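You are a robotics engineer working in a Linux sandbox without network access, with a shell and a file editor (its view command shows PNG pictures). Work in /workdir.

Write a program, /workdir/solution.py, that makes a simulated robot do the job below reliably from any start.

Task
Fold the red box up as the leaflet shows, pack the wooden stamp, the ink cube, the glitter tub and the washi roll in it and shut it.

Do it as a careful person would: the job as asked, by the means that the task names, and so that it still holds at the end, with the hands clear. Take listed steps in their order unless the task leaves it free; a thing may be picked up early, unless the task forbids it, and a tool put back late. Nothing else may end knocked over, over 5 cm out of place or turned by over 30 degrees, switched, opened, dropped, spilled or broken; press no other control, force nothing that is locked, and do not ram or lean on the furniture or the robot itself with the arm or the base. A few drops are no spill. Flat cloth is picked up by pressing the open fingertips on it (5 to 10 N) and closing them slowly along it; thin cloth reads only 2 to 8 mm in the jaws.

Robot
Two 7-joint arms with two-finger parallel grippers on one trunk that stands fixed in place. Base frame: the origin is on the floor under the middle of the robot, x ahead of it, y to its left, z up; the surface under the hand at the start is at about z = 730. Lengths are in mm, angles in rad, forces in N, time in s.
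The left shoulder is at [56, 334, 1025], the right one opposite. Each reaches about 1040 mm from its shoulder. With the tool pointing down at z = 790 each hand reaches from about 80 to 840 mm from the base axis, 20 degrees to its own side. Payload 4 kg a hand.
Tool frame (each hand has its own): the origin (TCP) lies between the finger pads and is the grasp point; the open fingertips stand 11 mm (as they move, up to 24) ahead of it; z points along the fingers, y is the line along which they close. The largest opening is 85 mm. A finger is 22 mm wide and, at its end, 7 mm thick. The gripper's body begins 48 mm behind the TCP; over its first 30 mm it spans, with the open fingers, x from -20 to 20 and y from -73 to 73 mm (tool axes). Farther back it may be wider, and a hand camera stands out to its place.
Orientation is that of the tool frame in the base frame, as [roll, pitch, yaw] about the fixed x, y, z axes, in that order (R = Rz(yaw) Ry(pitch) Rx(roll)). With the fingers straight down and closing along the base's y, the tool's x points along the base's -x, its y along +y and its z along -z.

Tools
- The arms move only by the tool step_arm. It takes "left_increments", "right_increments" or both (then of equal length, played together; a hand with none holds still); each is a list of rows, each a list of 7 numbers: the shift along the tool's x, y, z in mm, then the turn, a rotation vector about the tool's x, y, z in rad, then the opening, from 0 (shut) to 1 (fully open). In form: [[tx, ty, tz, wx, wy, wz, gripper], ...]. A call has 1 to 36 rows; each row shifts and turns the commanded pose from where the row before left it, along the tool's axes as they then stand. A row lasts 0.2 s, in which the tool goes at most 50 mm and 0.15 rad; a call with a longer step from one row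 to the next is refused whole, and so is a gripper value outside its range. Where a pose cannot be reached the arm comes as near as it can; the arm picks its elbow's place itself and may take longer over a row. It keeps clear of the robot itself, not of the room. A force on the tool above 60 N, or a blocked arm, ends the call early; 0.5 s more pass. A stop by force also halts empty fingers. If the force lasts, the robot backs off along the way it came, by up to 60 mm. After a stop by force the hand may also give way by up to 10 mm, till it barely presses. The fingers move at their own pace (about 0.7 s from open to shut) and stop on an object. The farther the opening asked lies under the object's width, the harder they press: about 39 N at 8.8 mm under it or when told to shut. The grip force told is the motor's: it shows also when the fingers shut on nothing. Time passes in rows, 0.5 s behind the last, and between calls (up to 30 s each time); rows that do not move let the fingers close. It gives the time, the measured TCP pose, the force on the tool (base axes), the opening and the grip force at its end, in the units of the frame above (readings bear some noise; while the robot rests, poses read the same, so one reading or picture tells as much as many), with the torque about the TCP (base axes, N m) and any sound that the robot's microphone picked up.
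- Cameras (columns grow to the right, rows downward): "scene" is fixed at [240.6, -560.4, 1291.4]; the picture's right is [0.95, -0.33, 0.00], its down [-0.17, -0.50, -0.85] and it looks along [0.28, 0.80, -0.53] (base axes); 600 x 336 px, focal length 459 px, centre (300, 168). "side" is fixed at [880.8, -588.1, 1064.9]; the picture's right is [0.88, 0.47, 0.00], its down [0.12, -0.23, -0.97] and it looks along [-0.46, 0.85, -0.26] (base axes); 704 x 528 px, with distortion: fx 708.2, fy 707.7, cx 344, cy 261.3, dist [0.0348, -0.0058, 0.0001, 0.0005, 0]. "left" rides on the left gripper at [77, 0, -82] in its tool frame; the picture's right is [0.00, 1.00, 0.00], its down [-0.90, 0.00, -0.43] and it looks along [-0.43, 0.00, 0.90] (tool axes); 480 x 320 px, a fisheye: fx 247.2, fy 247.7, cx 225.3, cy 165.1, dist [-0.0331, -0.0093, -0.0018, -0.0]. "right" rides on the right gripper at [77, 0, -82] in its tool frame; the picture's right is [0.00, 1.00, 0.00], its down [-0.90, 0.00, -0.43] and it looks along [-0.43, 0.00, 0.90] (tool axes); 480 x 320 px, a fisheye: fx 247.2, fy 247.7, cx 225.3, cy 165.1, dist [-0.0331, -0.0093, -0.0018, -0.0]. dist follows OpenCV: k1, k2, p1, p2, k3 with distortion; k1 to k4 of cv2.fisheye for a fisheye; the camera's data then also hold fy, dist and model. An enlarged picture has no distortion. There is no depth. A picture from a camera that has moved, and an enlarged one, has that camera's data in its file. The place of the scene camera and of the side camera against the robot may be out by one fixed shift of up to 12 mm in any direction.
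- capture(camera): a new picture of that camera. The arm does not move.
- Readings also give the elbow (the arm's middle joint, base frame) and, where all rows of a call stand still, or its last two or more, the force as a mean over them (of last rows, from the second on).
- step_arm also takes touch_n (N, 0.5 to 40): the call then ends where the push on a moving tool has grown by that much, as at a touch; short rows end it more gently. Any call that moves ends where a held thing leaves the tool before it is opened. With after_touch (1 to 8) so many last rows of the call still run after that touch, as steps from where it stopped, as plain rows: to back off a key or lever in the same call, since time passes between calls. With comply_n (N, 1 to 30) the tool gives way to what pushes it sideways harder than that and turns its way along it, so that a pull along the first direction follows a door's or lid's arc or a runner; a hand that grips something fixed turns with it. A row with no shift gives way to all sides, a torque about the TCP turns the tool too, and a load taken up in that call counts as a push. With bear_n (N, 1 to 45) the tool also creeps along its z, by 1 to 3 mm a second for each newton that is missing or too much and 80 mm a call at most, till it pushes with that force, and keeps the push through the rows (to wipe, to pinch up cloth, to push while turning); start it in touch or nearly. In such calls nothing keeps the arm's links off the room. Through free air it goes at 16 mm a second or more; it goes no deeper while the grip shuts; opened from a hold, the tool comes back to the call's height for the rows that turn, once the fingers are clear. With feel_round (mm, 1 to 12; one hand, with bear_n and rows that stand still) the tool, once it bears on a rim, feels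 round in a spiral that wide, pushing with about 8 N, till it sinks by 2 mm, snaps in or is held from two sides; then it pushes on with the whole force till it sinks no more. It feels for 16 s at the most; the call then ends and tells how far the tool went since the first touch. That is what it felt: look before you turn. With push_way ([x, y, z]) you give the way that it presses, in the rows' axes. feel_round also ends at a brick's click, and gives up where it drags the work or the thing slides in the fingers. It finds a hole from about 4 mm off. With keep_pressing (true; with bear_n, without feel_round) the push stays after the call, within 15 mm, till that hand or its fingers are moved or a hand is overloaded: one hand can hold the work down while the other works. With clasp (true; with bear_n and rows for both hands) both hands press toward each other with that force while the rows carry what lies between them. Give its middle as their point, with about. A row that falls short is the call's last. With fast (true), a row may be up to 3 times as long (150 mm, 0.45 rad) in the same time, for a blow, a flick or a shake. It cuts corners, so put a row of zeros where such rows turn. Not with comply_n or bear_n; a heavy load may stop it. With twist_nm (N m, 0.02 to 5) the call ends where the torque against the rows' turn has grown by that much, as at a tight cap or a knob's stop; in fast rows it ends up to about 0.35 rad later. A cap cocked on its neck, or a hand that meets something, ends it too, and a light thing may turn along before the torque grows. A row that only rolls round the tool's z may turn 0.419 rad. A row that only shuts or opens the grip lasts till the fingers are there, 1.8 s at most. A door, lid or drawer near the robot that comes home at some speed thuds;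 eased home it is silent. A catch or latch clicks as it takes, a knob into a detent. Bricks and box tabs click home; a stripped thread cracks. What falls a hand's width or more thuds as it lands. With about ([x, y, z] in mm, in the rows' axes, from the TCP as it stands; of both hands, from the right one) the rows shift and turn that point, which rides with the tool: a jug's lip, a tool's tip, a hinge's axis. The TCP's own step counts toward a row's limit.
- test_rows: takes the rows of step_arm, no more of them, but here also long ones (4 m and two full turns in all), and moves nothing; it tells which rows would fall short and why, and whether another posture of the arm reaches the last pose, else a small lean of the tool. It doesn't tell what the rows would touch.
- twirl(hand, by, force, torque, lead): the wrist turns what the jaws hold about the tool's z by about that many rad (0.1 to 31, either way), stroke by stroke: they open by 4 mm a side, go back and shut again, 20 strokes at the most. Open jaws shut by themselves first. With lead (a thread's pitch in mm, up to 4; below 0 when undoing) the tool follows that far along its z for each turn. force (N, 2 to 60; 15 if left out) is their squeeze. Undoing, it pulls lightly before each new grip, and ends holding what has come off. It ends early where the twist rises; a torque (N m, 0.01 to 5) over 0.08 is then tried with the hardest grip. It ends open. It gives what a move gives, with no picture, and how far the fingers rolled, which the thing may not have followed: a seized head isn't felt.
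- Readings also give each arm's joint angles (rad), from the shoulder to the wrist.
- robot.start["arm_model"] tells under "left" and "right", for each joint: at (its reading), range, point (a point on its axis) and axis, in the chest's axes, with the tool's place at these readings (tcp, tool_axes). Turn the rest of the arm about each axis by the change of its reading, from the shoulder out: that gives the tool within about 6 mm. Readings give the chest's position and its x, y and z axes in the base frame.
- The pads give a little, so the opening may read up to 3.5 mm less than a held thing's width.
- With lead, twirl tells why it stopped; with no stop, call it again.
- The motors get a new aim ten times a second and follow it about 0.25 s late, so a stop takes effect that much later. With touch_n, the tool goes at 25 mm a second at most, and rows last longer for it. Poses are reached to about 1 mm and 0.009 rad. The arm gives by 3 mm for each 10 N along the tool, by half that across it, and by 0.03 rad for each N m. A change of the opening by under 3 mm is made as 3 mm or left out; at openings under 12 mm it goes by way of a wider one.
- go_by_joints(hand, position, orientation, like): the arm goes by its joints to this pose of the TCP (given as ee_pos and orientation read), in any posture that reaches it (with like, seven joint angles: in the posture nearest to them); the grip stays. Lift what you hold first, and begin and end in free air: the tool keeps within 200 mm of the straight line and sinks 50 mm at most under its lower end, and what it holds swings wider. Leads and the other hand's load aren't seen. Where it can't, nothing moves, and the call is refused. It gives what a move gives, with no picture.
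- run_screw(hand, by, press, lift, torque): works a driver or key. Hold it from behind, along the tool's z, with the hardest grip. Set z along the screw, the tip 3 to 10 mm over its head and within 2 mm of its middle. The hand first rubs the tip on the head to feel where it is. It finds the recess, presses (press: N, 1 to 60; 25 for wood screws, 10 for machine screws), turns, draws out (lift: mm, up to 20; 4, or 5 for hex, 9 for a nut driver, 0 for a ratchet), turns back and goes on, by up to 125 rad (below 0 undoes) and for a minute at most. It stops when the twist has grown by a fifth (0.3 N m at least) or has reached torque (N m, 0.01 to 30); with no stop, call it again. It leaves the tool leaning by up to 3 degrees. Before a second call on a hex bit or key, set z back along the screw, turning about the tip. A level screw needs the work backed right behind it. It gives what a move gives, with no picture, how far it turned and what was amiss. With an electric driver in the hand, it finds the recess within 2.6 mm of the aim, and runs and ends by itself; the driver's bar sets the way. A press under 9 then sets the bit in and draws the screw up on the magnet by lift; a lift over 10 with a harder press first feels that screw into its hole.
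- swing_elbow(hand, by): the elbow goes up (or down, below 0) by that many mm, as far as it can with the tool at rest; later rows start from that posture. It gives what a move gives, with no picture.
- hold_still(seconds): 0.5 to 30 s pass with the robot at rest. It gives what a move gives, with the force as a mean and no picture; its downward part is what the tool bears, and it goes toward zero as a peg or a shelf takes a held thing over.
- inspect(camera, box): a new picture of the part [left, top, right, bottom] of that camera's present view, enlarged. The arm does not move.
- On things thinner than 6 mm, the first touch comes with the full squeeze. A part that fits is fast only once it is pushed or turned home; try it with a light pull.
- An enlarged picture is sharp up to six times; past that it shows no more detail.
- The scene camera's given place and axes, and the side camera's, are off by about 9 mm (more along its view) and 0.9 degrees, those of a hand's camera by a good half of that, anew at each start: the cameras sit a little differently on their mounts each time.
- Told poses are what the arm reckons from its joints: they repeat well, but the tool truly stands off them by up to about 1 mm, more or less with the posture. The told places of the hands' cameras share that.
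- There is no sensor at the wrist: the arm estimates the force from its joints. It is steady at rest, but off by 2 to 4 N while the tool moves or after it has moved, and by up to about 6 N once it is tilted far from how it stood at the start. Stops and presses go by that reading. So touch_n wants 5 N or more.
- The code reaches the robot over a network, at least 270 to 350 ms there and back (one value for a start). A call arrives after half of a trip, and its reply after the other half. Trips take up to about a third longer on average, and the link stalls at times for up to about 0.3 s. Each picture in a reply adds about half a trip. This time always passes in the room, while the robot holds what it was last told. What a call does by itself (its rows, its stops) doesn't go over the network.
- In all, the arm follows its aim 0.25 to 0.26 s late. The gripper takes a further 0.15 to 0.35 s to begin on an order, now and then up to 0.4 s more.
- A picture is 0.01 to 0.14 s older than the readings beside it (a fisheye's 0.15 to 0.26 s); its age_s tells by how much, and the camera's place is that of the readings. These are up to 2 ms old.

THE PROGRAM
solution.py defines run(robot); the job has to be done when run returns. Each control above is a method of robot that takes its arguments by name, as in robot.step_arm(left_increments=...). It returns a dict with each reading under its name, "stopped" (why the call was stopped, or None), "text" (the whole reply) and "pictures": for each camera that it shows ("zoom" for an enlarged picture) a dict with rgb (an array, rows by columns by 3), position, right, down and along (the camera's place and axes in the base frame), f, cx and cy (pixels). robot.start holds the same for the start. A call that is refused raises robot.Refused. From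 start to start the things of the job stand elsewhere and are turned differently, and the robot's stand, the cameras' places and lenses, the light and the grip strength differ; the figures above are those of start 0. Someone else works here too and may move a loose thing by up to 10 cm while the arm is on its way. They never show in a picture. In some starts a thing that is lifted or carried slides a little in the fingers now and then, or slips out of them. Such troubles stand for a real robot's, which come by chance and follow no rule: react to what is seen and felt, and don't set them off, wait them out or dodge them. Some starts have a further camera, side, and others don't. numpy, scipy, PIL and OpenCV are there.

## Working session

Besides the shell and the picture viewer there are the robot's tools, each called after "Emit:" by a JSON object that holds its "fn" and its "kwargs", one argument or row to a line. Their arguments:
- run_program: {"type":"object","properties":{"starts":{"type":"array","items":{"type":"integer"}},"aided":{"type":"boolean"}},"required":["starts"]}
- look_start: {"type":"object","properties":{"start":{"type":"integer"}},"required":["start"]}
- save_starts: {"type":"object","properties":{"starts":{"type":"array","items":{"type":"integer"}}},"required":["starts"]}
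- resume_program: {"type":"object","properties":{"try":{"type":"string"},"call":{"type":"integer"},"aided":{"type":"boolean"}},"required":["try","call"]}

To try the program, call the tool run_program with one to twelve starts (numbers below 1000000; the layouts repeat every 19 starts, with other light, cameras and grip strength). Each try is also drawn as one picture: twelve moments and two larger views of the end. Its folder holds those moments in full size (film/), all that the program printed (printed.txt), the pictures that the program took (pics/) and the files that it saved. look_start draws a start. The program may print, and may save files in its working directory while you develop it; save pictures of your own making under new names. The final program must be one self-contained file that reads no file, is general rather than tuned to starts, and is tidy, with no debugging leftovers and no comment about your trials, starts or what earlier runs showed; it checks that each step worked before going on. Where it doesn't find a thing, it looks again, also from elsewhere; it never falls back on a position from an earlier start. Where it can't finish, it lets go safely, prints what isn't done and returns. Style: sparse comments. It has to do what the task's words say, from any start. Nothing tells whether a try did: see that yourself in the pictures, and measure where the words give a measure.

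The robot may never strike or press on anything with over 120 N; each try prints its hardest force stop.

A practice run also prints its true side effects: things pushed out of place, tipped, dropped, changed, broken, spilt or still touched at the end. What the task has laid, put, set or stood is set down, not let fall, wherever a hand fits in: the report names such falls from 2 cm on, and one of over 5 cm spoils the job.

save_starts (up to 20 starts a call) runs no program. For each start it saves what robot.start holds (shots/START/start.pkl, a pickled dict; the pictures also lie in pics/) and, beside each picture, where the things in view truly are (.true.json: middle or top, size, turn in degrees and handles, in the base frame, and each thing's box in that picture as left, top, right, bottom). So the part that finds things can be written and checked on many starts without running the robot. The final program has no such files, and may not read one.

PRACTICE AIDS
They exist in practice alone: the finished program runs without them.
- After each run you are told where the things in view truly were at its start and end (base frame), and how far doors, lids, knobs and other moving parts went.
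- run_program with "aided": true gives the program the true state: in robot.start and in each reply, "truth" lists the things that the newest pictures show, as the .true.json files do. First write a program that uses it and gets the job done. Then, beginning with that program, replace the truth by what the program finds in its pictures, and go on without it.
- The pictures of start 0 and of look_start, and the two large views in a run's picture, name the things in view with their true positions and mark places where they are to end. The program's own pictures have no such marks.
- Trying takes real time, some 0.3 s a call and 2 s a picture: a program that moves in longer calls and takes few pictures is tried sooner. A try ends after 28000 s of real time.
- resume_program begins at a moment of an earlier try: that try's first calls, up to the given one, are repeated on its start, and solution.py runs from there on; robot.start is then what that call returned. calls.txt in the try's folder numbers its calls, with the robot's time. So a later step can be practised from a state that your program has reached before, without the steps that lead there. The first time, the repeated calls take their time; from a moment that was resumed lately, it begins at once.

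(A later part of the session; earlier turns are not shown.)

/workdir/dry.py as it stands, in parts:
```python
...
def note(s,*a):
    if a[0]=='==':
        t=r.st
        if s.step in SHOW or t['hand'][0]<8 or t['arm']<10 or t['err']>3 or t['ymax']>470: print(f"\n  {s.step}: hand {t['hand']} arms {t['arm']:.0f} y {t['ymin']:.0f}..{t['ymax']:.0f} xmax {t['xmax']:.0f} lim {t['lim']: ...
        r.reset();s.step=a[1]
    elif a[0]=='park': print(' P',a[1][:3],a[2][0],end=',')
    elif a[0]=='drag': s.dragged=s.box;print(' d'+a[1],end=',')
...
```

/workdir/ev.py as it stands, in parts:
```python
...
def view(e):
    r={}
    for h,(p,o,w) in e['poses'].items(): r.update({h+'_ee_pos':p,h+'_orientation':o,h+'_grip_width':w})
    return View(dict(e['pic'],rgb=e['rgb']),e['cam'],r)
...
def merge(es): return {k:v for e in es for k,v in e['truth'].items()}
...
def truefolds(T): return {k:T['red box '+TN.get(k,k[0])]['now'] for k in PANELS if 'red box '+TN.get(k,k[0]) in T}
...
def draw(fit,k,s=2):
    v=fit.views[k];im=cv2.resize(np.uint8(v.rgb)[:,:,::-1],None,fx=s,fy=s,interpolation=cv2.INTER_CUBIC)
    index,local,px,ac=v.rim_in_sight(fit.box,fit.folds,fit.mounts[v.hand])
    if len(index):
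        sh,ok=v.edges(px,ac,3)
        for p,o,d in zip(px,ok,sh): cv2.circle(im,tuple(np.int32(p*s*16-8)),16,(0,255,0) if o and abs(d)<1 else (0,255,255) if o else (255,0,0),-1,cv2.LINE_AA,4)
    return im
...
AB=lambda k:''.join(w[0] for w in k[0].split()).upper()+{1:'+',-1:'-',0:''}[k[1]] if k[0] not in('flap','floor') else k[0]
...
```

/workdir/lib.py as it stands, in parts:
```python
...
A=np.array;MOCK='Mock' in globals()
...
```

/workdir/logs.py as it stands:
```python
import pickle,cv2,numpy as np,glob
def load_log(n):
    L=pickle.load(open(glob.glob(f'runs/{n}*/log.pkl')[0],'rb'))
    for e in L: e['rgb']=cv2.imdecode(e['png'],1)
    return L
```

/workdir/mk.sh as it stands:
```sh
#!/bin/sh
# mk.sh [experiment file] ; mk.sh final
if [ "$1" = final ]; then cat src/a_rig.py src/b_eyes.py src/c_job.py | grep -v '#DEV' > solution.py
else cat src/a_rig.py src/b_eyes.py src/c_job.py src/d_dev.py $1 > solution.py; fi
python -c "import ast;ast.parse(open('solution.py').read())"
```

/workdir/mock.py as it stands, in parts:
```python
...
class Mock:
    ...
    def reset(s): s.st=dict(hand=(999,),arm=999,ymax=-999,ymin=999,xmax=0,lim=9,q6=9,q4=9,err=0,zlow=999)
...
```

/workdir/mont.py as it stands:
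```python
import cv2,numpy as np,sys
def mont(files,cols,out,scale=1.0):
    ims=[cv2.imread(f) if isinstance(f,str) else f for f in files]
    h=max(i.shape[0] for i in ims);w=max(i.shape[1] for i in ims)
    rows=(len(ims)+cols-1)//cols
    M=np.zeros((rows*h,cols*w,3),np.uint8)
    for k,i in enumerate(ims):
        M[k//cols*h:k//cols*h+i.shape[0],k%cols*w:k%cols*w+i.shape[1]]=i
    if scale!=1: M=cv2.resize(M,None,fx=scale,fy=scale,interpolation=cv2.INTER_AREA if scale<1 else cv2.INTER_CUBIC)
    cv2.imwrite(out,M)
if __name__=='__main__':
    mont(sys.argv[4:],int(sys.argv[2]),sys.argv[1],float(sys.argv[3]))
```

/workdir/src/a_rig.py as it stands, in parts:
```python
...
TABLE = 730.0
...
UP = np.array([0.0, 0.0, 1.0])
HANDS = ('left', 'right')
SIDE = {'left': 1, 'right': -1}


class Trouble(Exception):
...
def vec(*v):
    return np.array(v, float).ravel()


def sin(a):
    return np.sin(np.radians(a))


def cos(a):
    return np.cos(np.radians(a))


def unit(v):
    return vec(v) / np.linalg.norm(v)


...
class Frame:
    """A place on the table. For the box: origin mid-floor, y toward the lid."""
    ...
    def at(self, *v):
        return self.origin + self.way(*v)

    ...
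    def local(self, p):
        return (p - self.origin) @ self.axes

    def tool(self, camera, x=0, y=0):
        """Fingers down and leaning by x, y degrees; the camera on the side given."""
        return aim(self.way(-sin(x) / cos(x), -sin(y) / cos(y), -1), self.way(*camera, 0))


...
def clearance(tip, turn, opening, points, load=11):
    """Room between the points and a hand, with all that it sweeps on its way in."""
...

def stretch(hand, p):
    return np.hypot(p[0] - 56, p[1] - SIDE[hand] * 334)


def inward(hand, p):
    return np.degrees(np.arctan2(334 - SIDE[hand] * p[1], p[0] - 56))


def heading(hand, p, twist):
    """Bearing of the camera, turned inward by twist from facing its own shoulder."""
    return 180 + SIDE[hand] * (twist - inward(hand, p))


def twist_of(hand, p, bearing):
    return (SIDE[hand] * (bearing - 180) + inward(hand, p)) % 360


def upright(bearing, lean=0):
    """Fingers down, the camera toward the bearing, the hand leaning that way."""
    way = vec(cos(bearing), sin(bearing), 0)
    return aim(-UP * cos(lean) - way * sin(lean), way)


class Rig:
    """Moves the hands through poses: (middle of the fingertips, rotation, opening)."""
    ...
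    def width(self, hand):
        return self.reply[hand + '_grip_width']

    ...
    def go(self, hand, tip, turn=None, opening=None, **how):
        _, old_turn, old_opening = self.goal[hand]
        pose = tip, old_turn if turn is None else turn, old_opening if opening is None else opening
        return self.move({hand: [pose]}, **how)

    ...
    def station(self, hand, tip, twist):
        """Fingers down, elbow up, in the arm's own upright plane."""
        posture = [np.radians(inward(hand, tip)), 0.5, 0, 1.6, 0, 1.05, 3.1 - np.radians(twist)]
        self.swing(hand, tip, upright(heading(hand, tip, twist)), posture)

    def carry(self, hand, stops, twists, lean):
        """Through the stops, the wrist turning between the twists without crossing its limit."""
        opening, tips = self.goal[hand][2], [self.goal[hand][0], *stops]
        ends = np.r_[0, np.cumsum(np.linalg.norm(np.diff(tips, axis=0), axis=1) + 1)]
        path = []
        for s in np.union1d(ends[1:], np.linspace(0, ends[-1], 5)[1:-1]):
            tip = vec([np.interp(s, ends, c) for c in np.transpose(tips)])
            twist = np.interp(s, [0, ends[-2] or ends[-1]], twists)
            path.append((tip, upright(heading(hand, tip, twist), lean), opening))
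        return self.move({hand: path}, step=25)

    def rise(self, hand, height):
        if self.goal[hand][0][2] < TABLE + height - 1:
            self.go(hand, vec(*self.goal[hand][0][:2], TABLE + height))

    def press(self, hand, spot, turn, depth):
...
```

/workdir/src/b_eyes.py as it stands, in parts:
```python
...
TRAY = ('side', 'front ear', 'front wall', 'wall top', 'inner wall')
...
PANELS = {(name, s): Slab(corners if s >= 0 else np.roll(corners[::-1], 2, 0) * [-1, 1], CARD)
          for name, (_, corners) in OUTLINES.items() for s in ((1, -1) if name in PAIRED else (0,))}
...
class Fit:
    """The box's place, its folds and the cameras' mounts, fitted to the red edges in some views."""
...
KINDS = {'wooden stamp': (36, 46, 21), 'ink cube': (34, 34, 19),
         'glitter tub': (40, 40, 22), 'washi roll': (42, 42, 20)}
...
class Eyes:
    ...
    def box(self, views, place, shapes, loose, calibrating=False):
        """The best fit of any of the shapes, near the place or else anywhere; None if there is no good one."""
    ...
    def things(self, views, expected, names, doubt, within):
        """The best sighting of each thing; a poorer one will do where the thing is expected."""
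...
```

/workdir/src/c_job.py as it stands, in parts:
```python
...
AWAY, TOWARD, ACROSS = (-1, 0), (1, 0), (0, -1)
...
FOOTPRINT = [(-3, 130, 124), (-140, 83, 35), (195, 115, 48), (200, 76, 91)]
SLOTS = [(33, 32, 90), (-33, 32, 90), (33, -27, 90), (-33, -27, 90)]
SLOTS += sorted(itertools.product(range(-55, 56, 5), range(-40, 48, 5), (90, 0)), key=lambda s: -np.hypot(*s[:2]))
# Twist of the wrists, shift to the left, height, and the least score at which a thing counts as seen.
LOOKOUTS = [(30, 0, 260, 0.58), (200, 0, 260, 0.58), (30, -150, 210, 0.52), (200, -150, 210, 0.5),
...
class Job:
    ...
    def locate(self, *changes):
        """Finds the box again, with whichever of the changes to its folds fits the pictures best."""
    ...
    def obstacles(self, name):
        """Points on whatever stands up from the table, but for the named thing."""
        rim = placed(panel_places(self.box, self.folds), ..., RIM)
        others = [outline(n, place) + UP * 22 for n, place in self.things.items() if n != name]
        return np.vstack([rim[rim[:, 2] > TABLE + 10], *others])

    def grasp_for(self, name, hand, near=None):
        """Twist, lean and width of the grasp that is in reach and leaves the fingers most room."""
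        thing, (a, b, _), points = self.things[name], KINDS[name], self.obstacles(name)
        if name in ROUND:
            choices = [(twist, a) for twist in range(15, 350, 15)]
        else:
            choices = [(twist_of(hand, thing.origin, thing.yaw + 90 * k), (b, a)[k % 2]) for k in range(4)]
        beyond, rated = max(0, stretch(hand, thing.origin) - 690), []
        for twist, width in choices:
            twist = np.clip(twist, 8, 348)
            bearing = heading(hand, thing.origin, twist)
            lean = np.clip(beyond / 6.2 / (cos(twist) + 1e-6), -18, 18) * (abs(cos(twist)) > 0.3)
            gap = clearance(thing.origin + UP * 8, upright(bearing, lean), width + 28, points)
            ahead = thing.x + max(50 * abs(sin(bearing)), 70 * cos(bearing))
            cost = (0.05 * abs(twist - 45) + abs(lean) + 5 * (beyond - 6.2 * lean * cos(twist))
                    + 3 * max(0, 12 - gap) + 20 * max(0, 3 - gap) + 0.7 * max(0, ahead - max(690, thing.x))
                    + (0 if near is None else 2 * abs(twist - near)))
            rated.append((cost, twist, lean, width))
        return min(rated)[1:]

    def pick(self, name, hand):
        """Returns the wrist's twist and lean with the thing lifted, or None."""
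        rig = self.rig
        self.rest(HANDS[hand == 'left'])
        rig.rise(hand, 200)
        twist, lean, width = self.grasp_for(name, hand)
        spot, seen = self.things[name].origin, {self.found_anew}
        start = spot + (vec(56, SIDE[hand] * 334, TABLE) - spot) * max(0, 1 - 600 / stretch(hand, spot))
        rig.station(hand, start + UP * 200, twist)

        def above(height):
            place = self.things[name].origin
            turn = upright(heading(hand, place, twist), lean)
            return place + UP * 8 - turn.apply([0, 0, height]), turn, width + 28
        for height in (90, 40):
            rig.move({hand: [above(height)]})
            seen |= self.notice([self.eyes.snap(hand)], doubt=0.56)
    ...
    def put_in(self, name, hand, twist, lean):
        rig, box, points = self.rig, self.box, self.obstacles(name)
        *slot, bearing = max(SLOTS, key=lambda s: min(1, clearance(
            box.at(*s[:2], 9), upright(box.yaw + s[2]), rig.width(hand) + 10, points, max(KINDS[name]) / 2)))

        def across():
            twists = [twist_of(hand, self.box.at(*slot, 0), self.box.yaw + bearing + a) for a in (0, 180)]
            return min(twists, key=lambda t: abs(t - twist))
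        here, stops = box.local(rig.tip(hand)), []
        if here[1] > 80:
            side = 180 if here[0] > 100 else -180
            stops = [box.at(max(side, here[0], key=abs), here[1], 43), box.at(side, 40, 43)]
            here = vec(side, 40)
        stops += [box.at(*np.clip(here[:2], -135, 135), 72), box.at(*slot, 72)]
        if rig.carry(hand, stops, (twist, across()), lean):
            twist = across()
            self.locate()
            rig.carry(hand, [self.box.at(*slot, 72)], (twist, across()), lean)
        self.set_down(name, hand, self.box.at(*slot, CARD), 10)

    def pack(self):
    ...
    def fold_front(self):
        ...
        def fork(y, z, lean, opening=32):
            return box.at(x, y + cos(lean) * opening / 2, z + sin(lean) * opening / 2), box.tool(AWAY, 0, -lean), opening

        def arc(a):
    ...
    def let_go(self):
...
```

View /workdir/v/m.png

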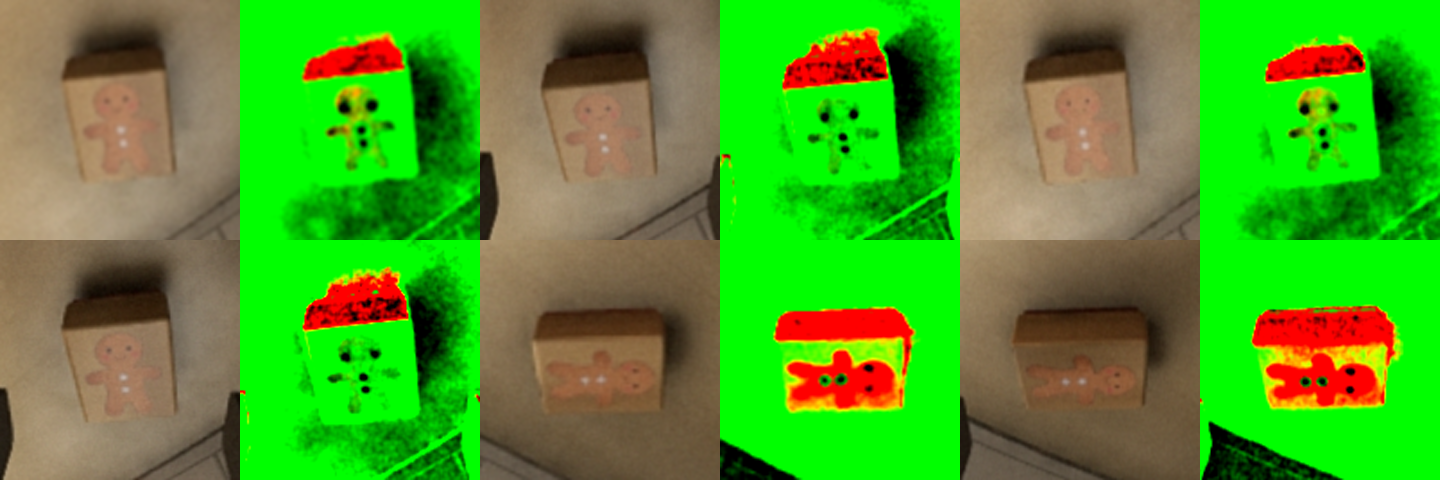

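```bash
cd /workdir && cp -r src old/src_061 && python - <<'E'
def sub(f,a,b):
    s=open(f).read(); assert s.count(a)==1,(f,a); open(f,'w').write(s.replace(a,b))
r,j='src/a_rig.py','src/c_job.py'
sub(r,'''def stretch(hand, p):
    return np.hypot(p[0] - 56, p[1] - SIDE[hand] * 334)


def inward(hand, p):
    return np.degrees(np.arctan2(334 - SIDE[hand] * p[1], p[0] - 56))
''','''def to_shoulder(hand, p):
    return vec(SHOULDER[hand][:2] - p[:2], 0)


def stretch(hand, p):
    return np.linalg.norm(to_shoulder(hand, p))


def overreach(hand, tip, turn):
    """How much too far from the shoulder the wrist would lie."""
    return np.linalg.norm(tip - turn.apply([0, 0, 330]) - SHOULDER[hand]) - 728


def inward(hand, p):
    x, y, _ = to_shoulder(hand, p)
    return np.degrees(np.arctan2(SIDE[hand] * y, -x))
''')
sub(r,'''SIDE = {'left': 1, 'right': -1}
''','''SIDE = {'left': 1, 'right': -1}
SHOULDER = {hand: np.array([56.0, side * 334, 1025]) for hand, side in SIDE.items()}
''')
sub(r,'''        """Through the stops, the wrist turning between the twists without crossing its limit."""
''','''        """Through the stops; the wrist turns from one twist to the other where reach allows it."""
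''')
sub(r,'''        path = []
        for s in np.union1d(ends[1:], np.linspace(0, ends[-1], 5)[1:-1]):
            tip = vec([np.interp(s, ends, c) for c in np.transpose(tips)])
            twist = np.interp(s, [0, ends[-2] or ends[-1]], twists)
''','''        path, twist = [], twists[0]
        for s in np.union1d(ends[1:], np.linspace(0, ends[-1], 5)[1:-1]):
            tip = vec([np.interp(s, ends, c) for c in np.transpose(tips)])
            due = np.interp(s, [0, ends[-2] or ends[-1]], twists)
            if s == ends[-1] or overreach(hand, tip, upright(heading(hand, tip, due), lean)) < -5:
                twist = due
''')
sub(r,'''        if self.goal[hand][0][2] < TABLE + height - 1:
            self.go(hand, vec(*self.goal[hand][0][:2], TABLE + height))
''','''        tip, turn, _ = self.goal[hand]
        if tip[2] < TABLE + height - 1:
            tip = vec(*tip[:2], TABLE + height)
            self.go(hand, tip + unit(to_shoulder(hand, tip)) * 1.1 * max(0, overreach(hand, tip, turn)))
''')
sub(j,'''        start = spot + (vec(56, SIDE[hand] * 334, TABLE) - spot) * max(0, 1 - 600 / stretch(hand, spot))
''','''        start = spot + to_shoulder(hand, spot) * max(0, 1 - 600 / stretch(hand, spot))
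''')
sub(j,'''            cost = (0.05 * abs(twist - 45) + abs(lean) + 5 *''','''            cost = (0.05 * abs(twist - 45) + max(abs(lean), lean ** 2 / 8) + 5 *''')
sub(j,'''        rig, box, points = self.rig, self.box, self.obstacles(name)
        *slot, bearing = max(SLOTS, key=lambda s: min(1, clearance(
            box.at(*s[:2], 9), upright(box.yaw + s[2]), rig.width(hand) + 10, points, max(KINDS[name]) / 2)))

        def across():
            twists = [twist_of(hand, self.box.at(*slot, 0), self.box.yaw + bearing + a) for a in (0, 180)]
            return min(twists, key=lambda t: abs(t - twist))
        here, stops = box.local(rig.tip(hand)), []
''','''        rig, box, points = self.rig, self.box, self.obstacles(name)

        def facing(x, y, bearing):
            twists = [twist_of(hand, self.box.at(x, y, 0), self.box.yaw + bearing + a) for a in (0, 180)]
            return min(twists, key=lambda t: abs(t - twist))

        def margin(slot):
            tip = box.at(*slot[:2], 9)
            turn = upright(heading(hand, tip, facing(*slot)), lean)
            _, y, z = box.local(tip + turn.apply([102, 0, -98]))
            camera_over_lid = z - (y - 66)
            return min(1, camera_over_lid, -overreach(hand, tip + UP * 110, turn),
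                       clearance(tip, turn, rig.width(hand) + 10, points, max(KINDS[name]) / 2))
        *slot, bearing = max(SLOTS, key=margin)
        self.note('slot', vec(slot), bearing, facing(*slot, bearing), margin((*slot, bearing)))  #DEV
        here, stops = box.local(rig.tip(hand)), []
''')
sub(j,'''        if rig.carry(hand, stops, (twist, across()), lean):
            twist = across()
            self.locate()
            rig.carry(hand, [self.box.at(*slot, 72)], (twist, across()), lean)
''','''        if rig.carry(hand, stops, (twist, facing(*slot, bearing)), lean):
            twist = facing(*slot, bearing)
            self.locate()
            rig.carry(hand, [self.box.at(*slot, 72)], (twist, facing(*slot, bearing)), lean)
''')
sub(j,'''            return box.at(x, y + cos(lean) * opening / 2, z + sin(lean) * opening / 2), box.tool(AWAY, 0, -lean), opening
''','''            tip = box.at(x, y + cos(lean) * opening / 2, z + sin(lean) * opening / 2)
            return tip, box.tool(AWAY, 0, -lean), opening
''')
E
awk 'length>120 && !/#DEV/{print FILENAME": "FNR": "length": "$0}' src/a_rig.py src/b_eyes.py src/c_job.py; ./mk.sh
cat > dry2.py <<'E'
"""pack only, random thing places, on the mock"""
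import sys,types
from mock import *
G={};exec(open('solution.py').read(),G);Job,Eyes,Rig,Frame=(G[n] for n in('Job','Eyes','Rig','Frame'))
rng=np.random.default_rng(int(sys.argv[1]))
Eyes.snap=lambda s,h:None
Eyes.box=lambda s,v,place,shapes,loose,calibrating=False:types.SimpleNamespace(box=place,folds=dict(shapes[0]),support=1)
Eyes.things=lambda s,v,e,names,d,w:{n:e[n] for n in names}
Rig.holds=lambda s,h:True
for it in range(int(sys.argv[2])):
    r=Mock(2);j=Job(r);out=[]
    Job.note=lambda s,*a:out.append(('%s%s t%.0f l%.0f'%a[1:5]) if a[0]=='gripped' else '(%d,%d,%d t%.0f m%.0f)'%(*a[1],*a[2:]) if a[0]=='slot' else '')
    j.box=Frame(rng.uniform(465,535),-48,180);j.folds={k:89.5 for k in j.folds};j.folds.update({G['FLOOR']:0,G['BACK_WALL']:42,G['LID']:0,G['FLAP']:74,('tab',1):0,('tab',-1):0})
    j.rig.station('left',A([450,250,930.]),20);j.rig.station('right',A([450,-330,930.]),20);r.reset()
    for n in G['KINDS']:
        while 1:
            p=A([rng.uniform(660,790),rng.uniform(-230,330)])
            if all(np.linalg.norm(p-t.origin[:2])>75 for t in j.things.values()) and p[0]>j.box.x+150: break
        j.things[n]=Frame(*p,rng.uniform(0,360))
    P={n[:2]:(int(t.x),int(t.y)) for n,t in j.things.items()}
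    try: j.pack();j.let_go()
    except G['Trouble'] as e: print('TROUBLE',e)
    t=r.st;bad=t['err']>1.5 or t['q4']<.12 or t['lim']<.02
    if bad or len(sys.argv)>3: print(it,int(j.box.x),P,f"q4 {t['q4']:.2f} err {t['err']:.1f} lim {t['lim']:.2f} hand {t['hand'][0]}",' '.join(o for o in out if o),'BAD'*bad)
E
time python dry2.py 0 14 v
```

```text
Traceback (most recent call last):
  File "/workdir/dry2.py", line 14, in <module>
    j.rig.station('left',A([450,250,930.]),20);j.rig.station('right',A([450,-330,930.]),20);r.reset()
    ~~~~~~~~~~~~~^^^^^^^^^^^^^^^^^^^^^^^^^^^^^
  File "<string>", line 229, in station
  File "<string>", line 108, in inward
  File "<string>", line 95, in to_shoulder
  File "<string>", line 22, in vec
ValueError: setting an array element with a sequence. The requested array has an inhomogeneous shape after 1 dimensions. The detected shape was (2,) + inhomogeneous part.

real	0m0.306s
user	0m0.469s
sys	0m0.032s
```

```bash
cd /workdir && sed -i 's/    return vec(SHOULDER\[hand\]\[:2\] - p\[:2\], 0)/    return (SHOULDER[hand] - p) * [1, 1, 0]/' src/a_rig.py && grep -n "stretch(\|inward(\|heading(\|twist_of(" src/*.py | grep -v def | wc -l && ./mk.sh && time python dry2.py 0 14 v
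```

```text
21Traceback (most recent call last):
  File "/workdir/dry2.py", line 24, in <module>
    if bad or len(sys.argv)>3: print(it,int(j.box.x),P,f"q4 {t['q4']:.2f} err {t['err']:.1f} lim {t['lim']:.2f} hand {t['hand'][0]}",' '.join(o for o in out if o),'BAD'*bad)
                                                                                                                                                                   ~~~~~^~~~
TypeError: can't multiply sequence by non-int of type 'numpy.bool'

real	0m2.504s
user	0m2.681s
sys	0m0.028s
```

```bash
cd /workdir && sed -i "s/'BAD'\*bad/'BAD'*int(bad)/" dry2.py && time python dry2.py 0 14 v
```

```text
0 509 {'wo': (695, -207), 'in': (765, 281), 'gl': (754, 74), 'wa': (771, -211)} q4 0.68 err 0.0 lim 0.04 hand 117 wasr t15 l6 (33,32,90 t121 m1) woor t8 l0 (-33,32,90 t118 m1) glil t15 l9 (33,-27,90 t130 m1) inkl t43 l5 (-33,-27,90 t126 m1) 
1 477 {'wo': (772, 73), 'in': (714, -214), 'gl': (740, -15), 'wa': (787, 153)} q4 0.67 err 0.0 lim 0.17 hand 122 inkr t56 l0 (33,32,90 t123 m1) glir t30 l12 (33,-27,90 t129 m1) wool t38 l15 (-55,30,0 t41 m1) wasl t15 l11 (-33,-27,90 t128 m1) 
2 513 {'wo': (710, -154), 'in': (728, -56), 'gl': (775, 293), 'wa': (689, 118)} q4 0.69 err 0.0 lim 0.16 hand 156 woor t26 l0 (33,32,90 t121 m1) inkr t28 l7 (-33,32,90 t117 m1) wasl t15 l0 (33,-27,90 t130 m1) glil t15 l5 (-33,-27,90 t126 m1) 
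3 523 {'wo': (762, -95), 'in': (679, 22), 'gl': (689, -200), 'wa': (673, 122)} q4 0.66 err 0.0 lim 0.25 hand 153 glir t45 l0 (33,32,90 t120 m1) woor t333 l10 (-33,32,90 t297 m1) inkl t43 l2 (33,-27,90 t129 m1) wasl t30 l0 (-33,-27,90 t125 m1) 
4 495 {'wo': (784, 49), 'in': (740, 327), 'gl': (719, 194), 'wa': (661, 253)} q4 0.57 err 0.0 lim 0.13 hand 123 wool t348 l15 (55,25,0 t227 m1) glil t15 l0 (-33,32,90 t131 m1) wasl t30 l0 (33,-27,90 t131 m1) inkl t342 l0 (-33,-27,90 t307 m1) 
5 532 {'wo': (775, 230), 'in': (690, 219), 'gl': (694, 71), 'wa': (781, -207)} q4 0.62 err 0.0 lim 0.04 hand 148 wasr t15 l8 (33,32,90 t120 m1) glil t30 l0 (-33,32,90 t129 m1) inkl t343 l0 (33,-27,90 t309 m1) wool t8 l6 (-33,-27,90 t125 m1) 
6 508 {'wo': (663, 172), 'in': (758, 57), 'gl': (668, -37), 'wa': (775, -103)} q4 0.68 err 0.0 lim 0.13 hand 180 wasr t15 l11 (33,32,90 t121 m1) glir t45 l0 (-33,32,90 t118 m1) inkl t348 l11 (33,-27,90 t310 m1) wool t21 l0 (-33,-27,90 t126 m1) 
7 485 {'wo': (736, 80), 'in': (732, -68), 'gl': (770, -148), 'wa': (766, 2)} q4 0.50 err 0.0 lim 0.17 hand 110 glir t15 l8 (33,32,90 t123 m1) inkr t53 l10 (-33,32,90 t119 m1) wasl t15 l16 (-20,-40,90 t127 m1) wool t42 l8 (33,-27,90 t132 m1) 
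8 465 {'wo': (707, -185), 'in': (695, 163), 'gl': (676, 254), 'wa': (709, 10)} q4 0.70 err 0.0 lim 0.13 hand 80 woor t48 l0 (33,32,90 t124 m1) wasl t30 l7 (-33,32,90 t133 m1) inkl t348 l0 (33,-27,90 t313 m1) glil t15 l0 (-33,-27,90 t129 m1) 
9 533 {'wo': (760, -57), 'in': (772, 263), 'gl': (704, 327), 'wa': (765, 144)} q4 0.38 err 0.0 lim 0.07 hand 122 woor t14 l11 (33,32,90 t120 m1) wasl t15 l7 (-33,32,90 t129 m1) inkl t9 l5 (33,-27,90 t129 m1) glil t15 l0 (-33,-27,90 t125 m1) 
10 529 {'wo': (757, 251), 'in': (752, -136), 'gl': (778, 84), 'wa': (685, 64)} q4 0.61 err 0.0 lim 0.04 hand 147 inkr t53 l9 (33,32,90 t120 m1) wasl t30 l0 (-33,32,90 t129 m1) glil t15 l12 (-25,-40,90 t124 m1) wool t8 l3 (33,-27,90 t129 m1) 
11 471 {'wo': (787, 89), 'in': (760, 317), 'gl': (701, -124), 'wa': (685, 93)} q4 0.66 err 0.0 lim 0.16 hand 139 glir t15 l0 (33,32,90 t124 m1) wool t21 l14 (-55,25,0 t41 m1) wasl t15 l0 (33,-27,90 t133 m1) inkl t34 l3 (-33,-27,90 t128 m1) 
12 532 {'wo': (756, -130), 'in': (773, 34), 'gl': (759, 282), 'wa': (772, 125)} q4 0.45 err 0.0 lim 0.13 hand 124 woor t56 l12 (-55,25,0 t26 m1) inkl t348 l14 (55,35,0 t225 m1) wasl t15 l9 (33,-27,90 t129 m1) glil t15 l3 (-33,-27,90 t125 m1) 
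13 476 {'wo': (747, -51), 'in': (719, 54), 'gl': (685, 222), 'wa': (788, -127)} q4 0.67 err 0.0 lim 0.16 hand 119 wasr t30 l13 (-55,30,0 t28 m1) woor t36 l11 (33,32,90 t123 m1) inkl t37 l6 (33,-27,90 t132 m1) glil t15 l0 (-33,-27,90 t128 m1) 
real	0m30.136s
user	0m30.273s
sys	0m0.052s
```

```bash
cd /workdir && python - <<'E'
def sub(f,a,b):
    s=open(f).read(); assert s.count(a)==1,(f,a); open(f,'w').write(s.replace(a,b))
j='src/c_job.py'
sub(j,'''SLOTS = [(33, 32, 90), (-33, 32, 90), (33, -27, 90), (-33, -27, 90)]
SLOTS += sorted(itertools.product(range(-55, 56, 5), range(-40, 48, 5), (90, 0)), key=lambda s: -np.hypot(*s[:2]))
''','''SLOTS = [(33, 32, 90), (40, 24, 0), (-33, 32, 90), (-40, 24, 0), (33, -27, 90), (-33, -27, 90)]
SPARE_SLOTS = sorted(itertools.product(range(-55, 56, 5), range(-40, 48, 5), (90, 0)), key=lambda s: -np.hypot(*s[:2]))
''')
sub(j,'''            return min(1, camera_over_lid, -overreach(hand, tip + UP * 110, turn),
                       clearance(tip, turn, rig.width(hand) + 10, points, max(KINDS[name]) / 2))
        *slot, bearing = max(SLOTS, key=margin)
''','''            gap = clearance(tip, turn, rig.width(hand) + 10, points, max(KINDS[name]) / 2)
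            return min(1, camera_over_lid, -overreach(hand, tip + UP * 110, turn), gap - 4 * (slot not in SLOTS))
        *slot, bearing = max(SLOTS + SPARE_SLOTS, key=margin)
''')
E
awk 'length>120 && !/#DEV/{print FILENAME": "FNR": "length": "$0}' src/a_rig.py src/b_eyes.py src/c_job.py; ./mk.sh; (python dry2.py 0 14 v > /tmp/a.txt & python dry2.py 1 60 v > /tmp/b.txt & python dry2.py 2 60 v > /tmp/c.txt & wait); cut -d'}' -f2 /tmp/a.txt; cat /tmp/b.txt /tmp/c.txt | grep -E 'BAD|TROUBLE| m-' | cut -c1-330; cat /tmp/b.txt /tmp/c.txt | grep -oE '\(-?[0-9]+,-?[0-9]+,[0-9]+ ' | sort | uniq -c | sort -rn | head -20
```

```text
 q4 0.68 err 0.0 lim 0.04 hand 117 wasr t15 l6 (33,32,90 t121 m1) woor t8 l0 (-33,32,90 t118 m1) glil t15 l9 (33,-27,90 t130 m1) inkl t43 l5 (-33,-27,90 t126 m1) 
 q4 0.67 err 0.0 lim 0.17 hand 101 inkr t56 l0 (33,32,90 t123 m1) glir t30 l12 (-40,24,0 t30 m1) wool t38 l15 (-20,-40,90 t128 m1) wasl t15 l11 (33,-27,90 t132 m1) 
 q4 0.69 err 0.0 lim 0.16 hand 156 woor t26 l0 (33,32,90 t121 m1) inkr t28 l7 (-33,32,90 t117 m1) wasl t15 l0 (33,-27,90 t130 m1) glil t15 l5 (-33,-27,90 t126 m1) 
 q4 0.66 err 0.0 lim 0.25 hand 153 glir t45 l0 (33,32,90 t120 m1) woor t333 l10 (-33,32,90 t297 m1) inkl t43 l2 (33,-27,90 t129 m1) wasl t30 l0 (-33,-27,90 t125 m1) 
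 q4 0.56 err 0.0 lim 0.13 hand 123 wool t348 l15 (40,24,0 t225 m1) glil t15 l0 (-33,32,90 t131 m1) wasl t30 l0 (33,-27,90 t131 m1) inkl t342 l0 (-33,-27,90 t307 m1) 
 q4 0.62 err 0.0 lim 0.04 hand 148 wasr t15 l8 (33,32,90 t120 m1) glil t30 l0 (-33,32,90 t129 m1) inkl t343 l0 (33,-27,90 t309 m1) wool t8 l6 (-33,-27,90 t125 m1) 
 q4 0.68 err 0.0 lim 0.13 hand 180 wasr t15 l11 (33,32,90 t121 m1) glir t45 l0 (-33,32,90 t118 m1) inkl t348 l11 (33,-27,90 t310 m1) wool t21 l0 (-33,-27,90 t126 m1) 
 q4 0.50 err 0.0 lim 0.17 hand 108 glir t15 l8 (33,32,90 t123 m1) inkr t53 l10 (-33,32,90 t119 m1) wasl t15 l16 (-15,-40,90 t128 m1) wool t42 l8 (45,-25,0 t43 m1) 
 q4 0.70 err 0.0 lim 0.13 hand 80 woor t48 l0 (33,32,90 t124 m1) wasl t30 l7 (-33,32,90 t133 m1) inkl t348 l0 (33,-27,90 t313 m1) glil t15 l0 (-33,-27,90 t129 m1) 
 q4 0.38 err 0.0 lim 0.07 hand 122 woor t14 l11 (33,32,90 t120 m1) wasl t15 l7 (-33,32,90 t129 m1) inkl t9 l5 (33,-27,90 t129 m1) glil t15 l0 (-33,-27,90 t125 m1) 
 q4 0.61 err 0.0 lim 0.04 hand 145 inkr t53 l9 (33,32,90 t120 m1) wasl t30 l0 (-33,32,90 t129 m1) glil t15 l12 (-20,-40,90 t125 m1) wool t8 l3 (33,-27,90 t129 m1) 
 q4 0.66 err 0.0 lim 0.16 hand 136 glir t15 l0 (33,32,90 t124 m1) wool t21 l14 (-40,24,0 t42 m1) wasl t15 l0 (33,-27,90 t133 m1) inkl t34 l3 (-33,-27,90 t128 m1) 
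 q4 0.66 err 0.0 lim 0.13 hand 124 woor t56 l12 (40,24,0 t31 m1) inkl t348 l14 (-20,45,90 t311 m1) wasl t15 l9 (33,-27,90 t129 m1) glil t15 l3 (-33,-27,90 t125 m1) 
 q4 0.67 err 0.0 lim 0.16 hand 119 wasr t30 l13 (40,24,0 t35 m1) woor t36 l11 (-33,32,90 t119 m1) inkl t37 l6 (33,-27,90 t132 m1) glil t15 l0 (-33,-27,90 t128 m1) 
14 522 {'wo': (785, 191), 'in': (677, -13), 'gl': (773, 4), 'wa': (675, -166)} q4 0.54 err 0.0 lim 0.13 hand 111 wasr t30 l0 (33,32,90 t120 m1) inkr t348 l1 (-33,32,90 t297 m1) glil t15 l17 (-15,-40,90 t125 m1) wool t43 l12 (33,-27,90 t129 m-2) 
57 503 {'wo': (759, -69), 'in': (689, -165), 'gl': (781, -219), 'wa': (785, 73)} q4 0.67 err 0.0 lim 0.17 hand 91 glir t15 l7 (33,32,90 t121 m1) inkr t81 l0 (-33,32,90 t118 m1) woor t30 l12 (-15,-30,90 t124 m1) wasl t15 l14 (33,-27,90 t131 m-4) 
59 508 {'wo': (789, 106), 'in': (777, -221), 'gl': (757, -139), 'wa': (770, -36)} q4 0.39 err 0.0 lim 0.13 hand 148 inkr t348 l7 (33,32,90 t301 m1) glir t15 l6 (-33,32,90 t118 m1) wasr t15 l14 (-15,-25,90 t124 m1) wool t340 l13 (-55,-25,0 t215 m-8) 
2 512 {'wo': (770, 130), 'in': (772, 15), 'gl': (739, 234), 'wa': (727, -108)} q4 0.10 err 190.0 lim 0.06 hand 182 wasr t15 l3 (33,32,90 t121 m1) inkl t345 l16 (-40,24,0 t219 m1) wool t342 l9 (33,-27,90 t310 m1) glil t15 l0 (-33,-27,90 t126 m1) BAD
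    115 (33,32,90 
    114 (33,-27,90 
    108 (-33,-27,90 
     86 (-33,32,90 
     34 (-40,24,0 
      5 (40,24,0 
      4 (-20,-40,90 
      3 (-15,-40,90 
      2 (40,-35,90 
      2 (-15,-30,90 
      2 (-15,-25,90 
      1 (55,-25,0 
      1 (50,-25,0 
      1 (40,-15,90 
      1 (-55,-25,0 
      1 (-20,-25,90 
```

```bash
cd /workdir && python - <<'E'
def sub(f,a,b):
    s=open(f).read(); assert s.count(a)==1,(f,a); open(f,'w').write(s.replace(a,b))
j='src/c_job.py'
sub(j,'''            return min(1, camera_over_lid, -overreach(hand, tip + UP * 110, turn), gap - 4 * (slot not in SLOTS))
''','''            spare_reach = -overreach(hand, tip - turn.apply([0, 0, 110]), turn)
            return min(1, camera_over_lid, spare_reach, gap - 4 * (slot not in SLOTS))
''')
E
./mk.sh; (python dry2.py 3 70 v > /tmp/a.txt & python dry2.py 4 70 v > /tmp/b.txt & python dry2.py 2 70 v > /tmp/c.txt & wait); cat /tmp/a.txt /tmp/b.txt /tmp/c.txt | grep -E 'BAD|TROUBLE| m-' | cut -c1-330; cat /tmp/[abc].txt | grep -oE 'q4 [0-9.]+' | sort | head -5; nproc
```

```text
33 469 {'wo': (789, -126), 'in': (722, -227), 'gl': (785, 59), 'wa': (776, 181)} q4 0.66 err 0.0 lim 0.13 hand 105 inkr t348 l0 (33,32,90 t304 m1) woor t148 l-14 (-40,24,0 t210 m1) glil t15 l15 (-15,-40,90 t129 m1) wasl t15 l8 (50,-25,0 t44 m-1) 
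68 532 {'wo': (706, 91), 'in': (782, -123), 'gl': (737, -200), 'wa': (784, -26)} q4 0.57 err 0.0 lim 0.04 hand 146 glir t15 l1 (33,32,90 t120 m1) inkr t348 l11 (-33,32,90 t297 m1) wasr t15 l17 (-15,-25,90 t122 m1) wool t8 l1 (55,-25,0 t40 m-2) 
27 509 {'wo': (757, 66), 'in': (704, -186), 'gl': (739, -44), 'wa': (753, -121)} q4 0.68 err 0.0 lim 0.17 hand 134 inkr t56 l0 (33,32,90 t121 m1) wasr t15 l7 (-33,32,90 t118 m1) glir t15 l9 (33,-27,90 t127 m1) wool t39 l13 (-25,-40,90 t126 m-3) 
q4 0.37
q4 0.38
q4 0.38
q4 0.38
q4 0.38
2
```

```bash
cd /workdir && cat ev.py; cat v/t14.py
```

```text
import pickle,glob,time
exec(open('src/a_rig.py').read());exec(open('src/b_eyes.py').read())
from logs import load_log
from mont import mont
np.set_printoptions(precision=1,suppress=True,linewidth=200)
NAMES=['044_start0','044_start11','046_start9','046_start14','046_start17','046_start6','046_start15','046_start18']
def view(e):
    r={}
    for h,(p,o,w) in e['poses'].items(): r.update({h+'_ee_pos':p,h+'_orientation':o,h+'_grip_width':w})
    return View(dict(e['pic'],rgb=e['rgb']),e['cam'],r)
def truebox(T):
    P=[];W=[]
    M={'':(0,0),' lid flap':(0,272.4),' inner wall':(0,-150.2),' lid':(0,186.3),' wall top':(0,-123),' front wall':(0,-95.4),' back wall':(0,95.6)}
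    for n,v in M.items():
        t=T.get('red box'+n)
        if t and t['centre'][2]<732.5: P.append(v);W.append(t['centre'][:2])
    if not P: return None
    P=np.array(P)@[1,1j];W=np.array(W)@[1,1j]
    r=np.sum((W-W.mean())*np.conj(P-P.mean())) if np.ptp(P.imag)>170 or 'red box' not in T else np.exp(1j*np.radians(T['red box']['yaw']))
    if not abs(r): return None
    r/=abs(r);o=W.mean()-r*P.mean()
    return Frame(o.real,o.imag,np.degrees(np.angle(r)))
def merge(es): return {k:v for e in es for k,v in e['truth'].items()}
TN={('side',1):'right side',('side',-1):'left side',('front ear',1):'right front ear',('front ear',-1):'left front ear',('back ear',1):'right back ear',('back ear',-1):'left back ear',('wing',1):'right lid wing',('wing',-1):'left lid wing',('flap',0):'lid flap'}
def truefolds(T): return {k:T['red box '+TN.get(k,k[0])]['now'] for k in PANELS if 'red box '+TN.get(k,k[0]) in T}
FLAT=dict.fromkeys(PANELS,0.);ZERO={h:np.zeros(6) for h in HANDS}
def draw(fit,k,s=2):
    v=fit.views[k];im=cv2.resize(np.uint8(v.rgb)[:,:,::-1],None,fx=s,fy=s,interpolation=cv2.INTER_CUBIC)
    index,local,px,ac=v.rim_in_sight(fit.box,fit.folds,fit.mounts[v.hand])
    if len(index):
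        sh,ok=v.edges(px,ac,3)
        for p,o,d in zip(px,ok,sh): cv2.circle(im,tuple(np.int32(p*s*16-8)),16,(0,255,0) if o and abs(d)<1 else (0,255,255) if o else (255,0,0),-1,cv2.LINE_AA,4)
    return im
def calib(L):
    es=[e for e in L if e['step']=='calibrate'];b=truebox(merge(es))
    return Fit([view(e) for e in es],b,FLAT,ZERO,{},True),b
def groups(L):
    G=[]
    for i,e in enumerate(L):
        e['i']=i
        if G and G[-1][-1]['clock']==e['clock'] and G[-1][-1]['cam']!=e['cam']: G[-1].append(e)
        else: G.append([e])
    return G
AB=lambda k:''.join(w[0] for w in k[0].split()).upper()+{1:'+',-1:'-',0:''}[k[1]] if k[0] not in('flap','floor') else k[0]
def tablehue(v,m,old=None):
    f,seen=v.level(hues(v.rgb),m,np.arange(330.,690,8),np.arange(-480.,400,8),0)
    f=f[seen];f=f[(f[:,0]<.5)&(f[:,1]<-.1)]
    return np.r_[np.median(f[:,:2],0),0] if len(f)>300 else old
def startviews(k):
    S=pickle.load(open(f'shots/{k}/start.pkl','rb'));import json;T={}
    for f in glob.glob(f'shots/{k}/pics/*.true.json'):
        d=json.load(open(f))
        for t in d if isinstance(d,list) else d['things']: T[t['name']]=t
    return [View(S['pictures'][h],h,S) for h in HANDS],T
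# replay the gauges in logs: merit of each hypothesis
import sys
exec(open('ev.py').read())
for n in sys.argv[1:]:
    L=load_log(n);print(n)
    for g in groups(L):
        e=g[0]
        if len(g)<2 or e['step'] not in('fold_sides','fold_ears','fold_lid'): continue
        tf=truefolds(merge(g))
        for key,t in tf.items():
            if key[0] in('side','front ear','back ear','wing','flap') and abs(t-e['folds'][key])>15:
                a0={'side':83,'wing':91,'flap':71}.get(key[0],87);V=[view(x) for x in g]
                loose={k:4 for k,a in e['folds'].items() if a>3 and not(e['step']=='fold_lid' and k[0] in TRAY)};loose[key]=10
                F=[Fit(V,Frame(*e['box']),{**e['folds'],key:a},e['mounts'],loose) for a in (a0,a0-20,45,25,6)]
                b=max(F,key=lambda f:f.merit+3*(f is F[0]))
                print('  ',e['i'],AB(key),'true %.0f best %.0f'%(t,b.folds[key]),' '.join('%.0f:%+.0f'%(f.folds[key],f.merit-F[0].merit) for f in F),'BAD' if abs(b.folds[key]-t)>6 else '')
```

```bash
cd /workdir && cat > v/t17.py <<'E'
# overlay of the fit for run:idx (idx = second picture of the pair)
import sys
exec(open('ev.py').read())
ims=[]
for a in sys.argv[1:]:
    n,i=a.split(':');i=int(i);L=load_log(n);g=L[i-1:i+1];e=g[0]
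    loose={k:4 for k,x in e['folds'].items() if abs(x)>3 and k[0] not in TRAY}
    f=Fit([view(x) for x in g],Frame(*e['box']),e['folds'],e['mounts'],loose)
    tf=truefolds(merge(g))
    print(a,e['step'],'%.2f %d/%d'%(f.support,f.found,f.sought),{AB(k):(round(f.folds[k]),round(tf.get(k,-1))) for k in PANELS if k[0] not in TRAY+('tab',)})
    ims+=[draw(f,k,1.5) for k in (0,1)]
mont(ims,2,'v/m.png',1)
E
export PYTHONPATH=.:$PYTHONPATH; python v/t17.py 061_start43:78 061_start50:79 061_start53:106
```

```text
061_start43:78 fold_lid 0.56 123/208 {'floor': (0, -1), 'BW': (39, -1), 'L': (0, -1), 'flap': (70, 74), 'BE+': (87, 89), 'BE-': (87, 88), 'W+': (89, -1), 'W-': (95, -1)}
061_start50:79 fold_lid 0.54 106/186 {'floor': (42, -1), 'BW': (43, 40), 'L': (0, 0), 'flap': (74, 75), 'BE+': (91, 90), 'BE-': (89, 88), 'W+': (91, 90), 'W-': (95, 92)}
061_start53:106 shut_lid 0.32 64/188 {'floor': (0, -1), 'BW': (41, 86), 'L': (0, 83), 'flap': (76, 92), 'BE+': (90, 89), 'BE-': (88, 89), 'W+': (91, -1), 'W-': (94, -1)}
```

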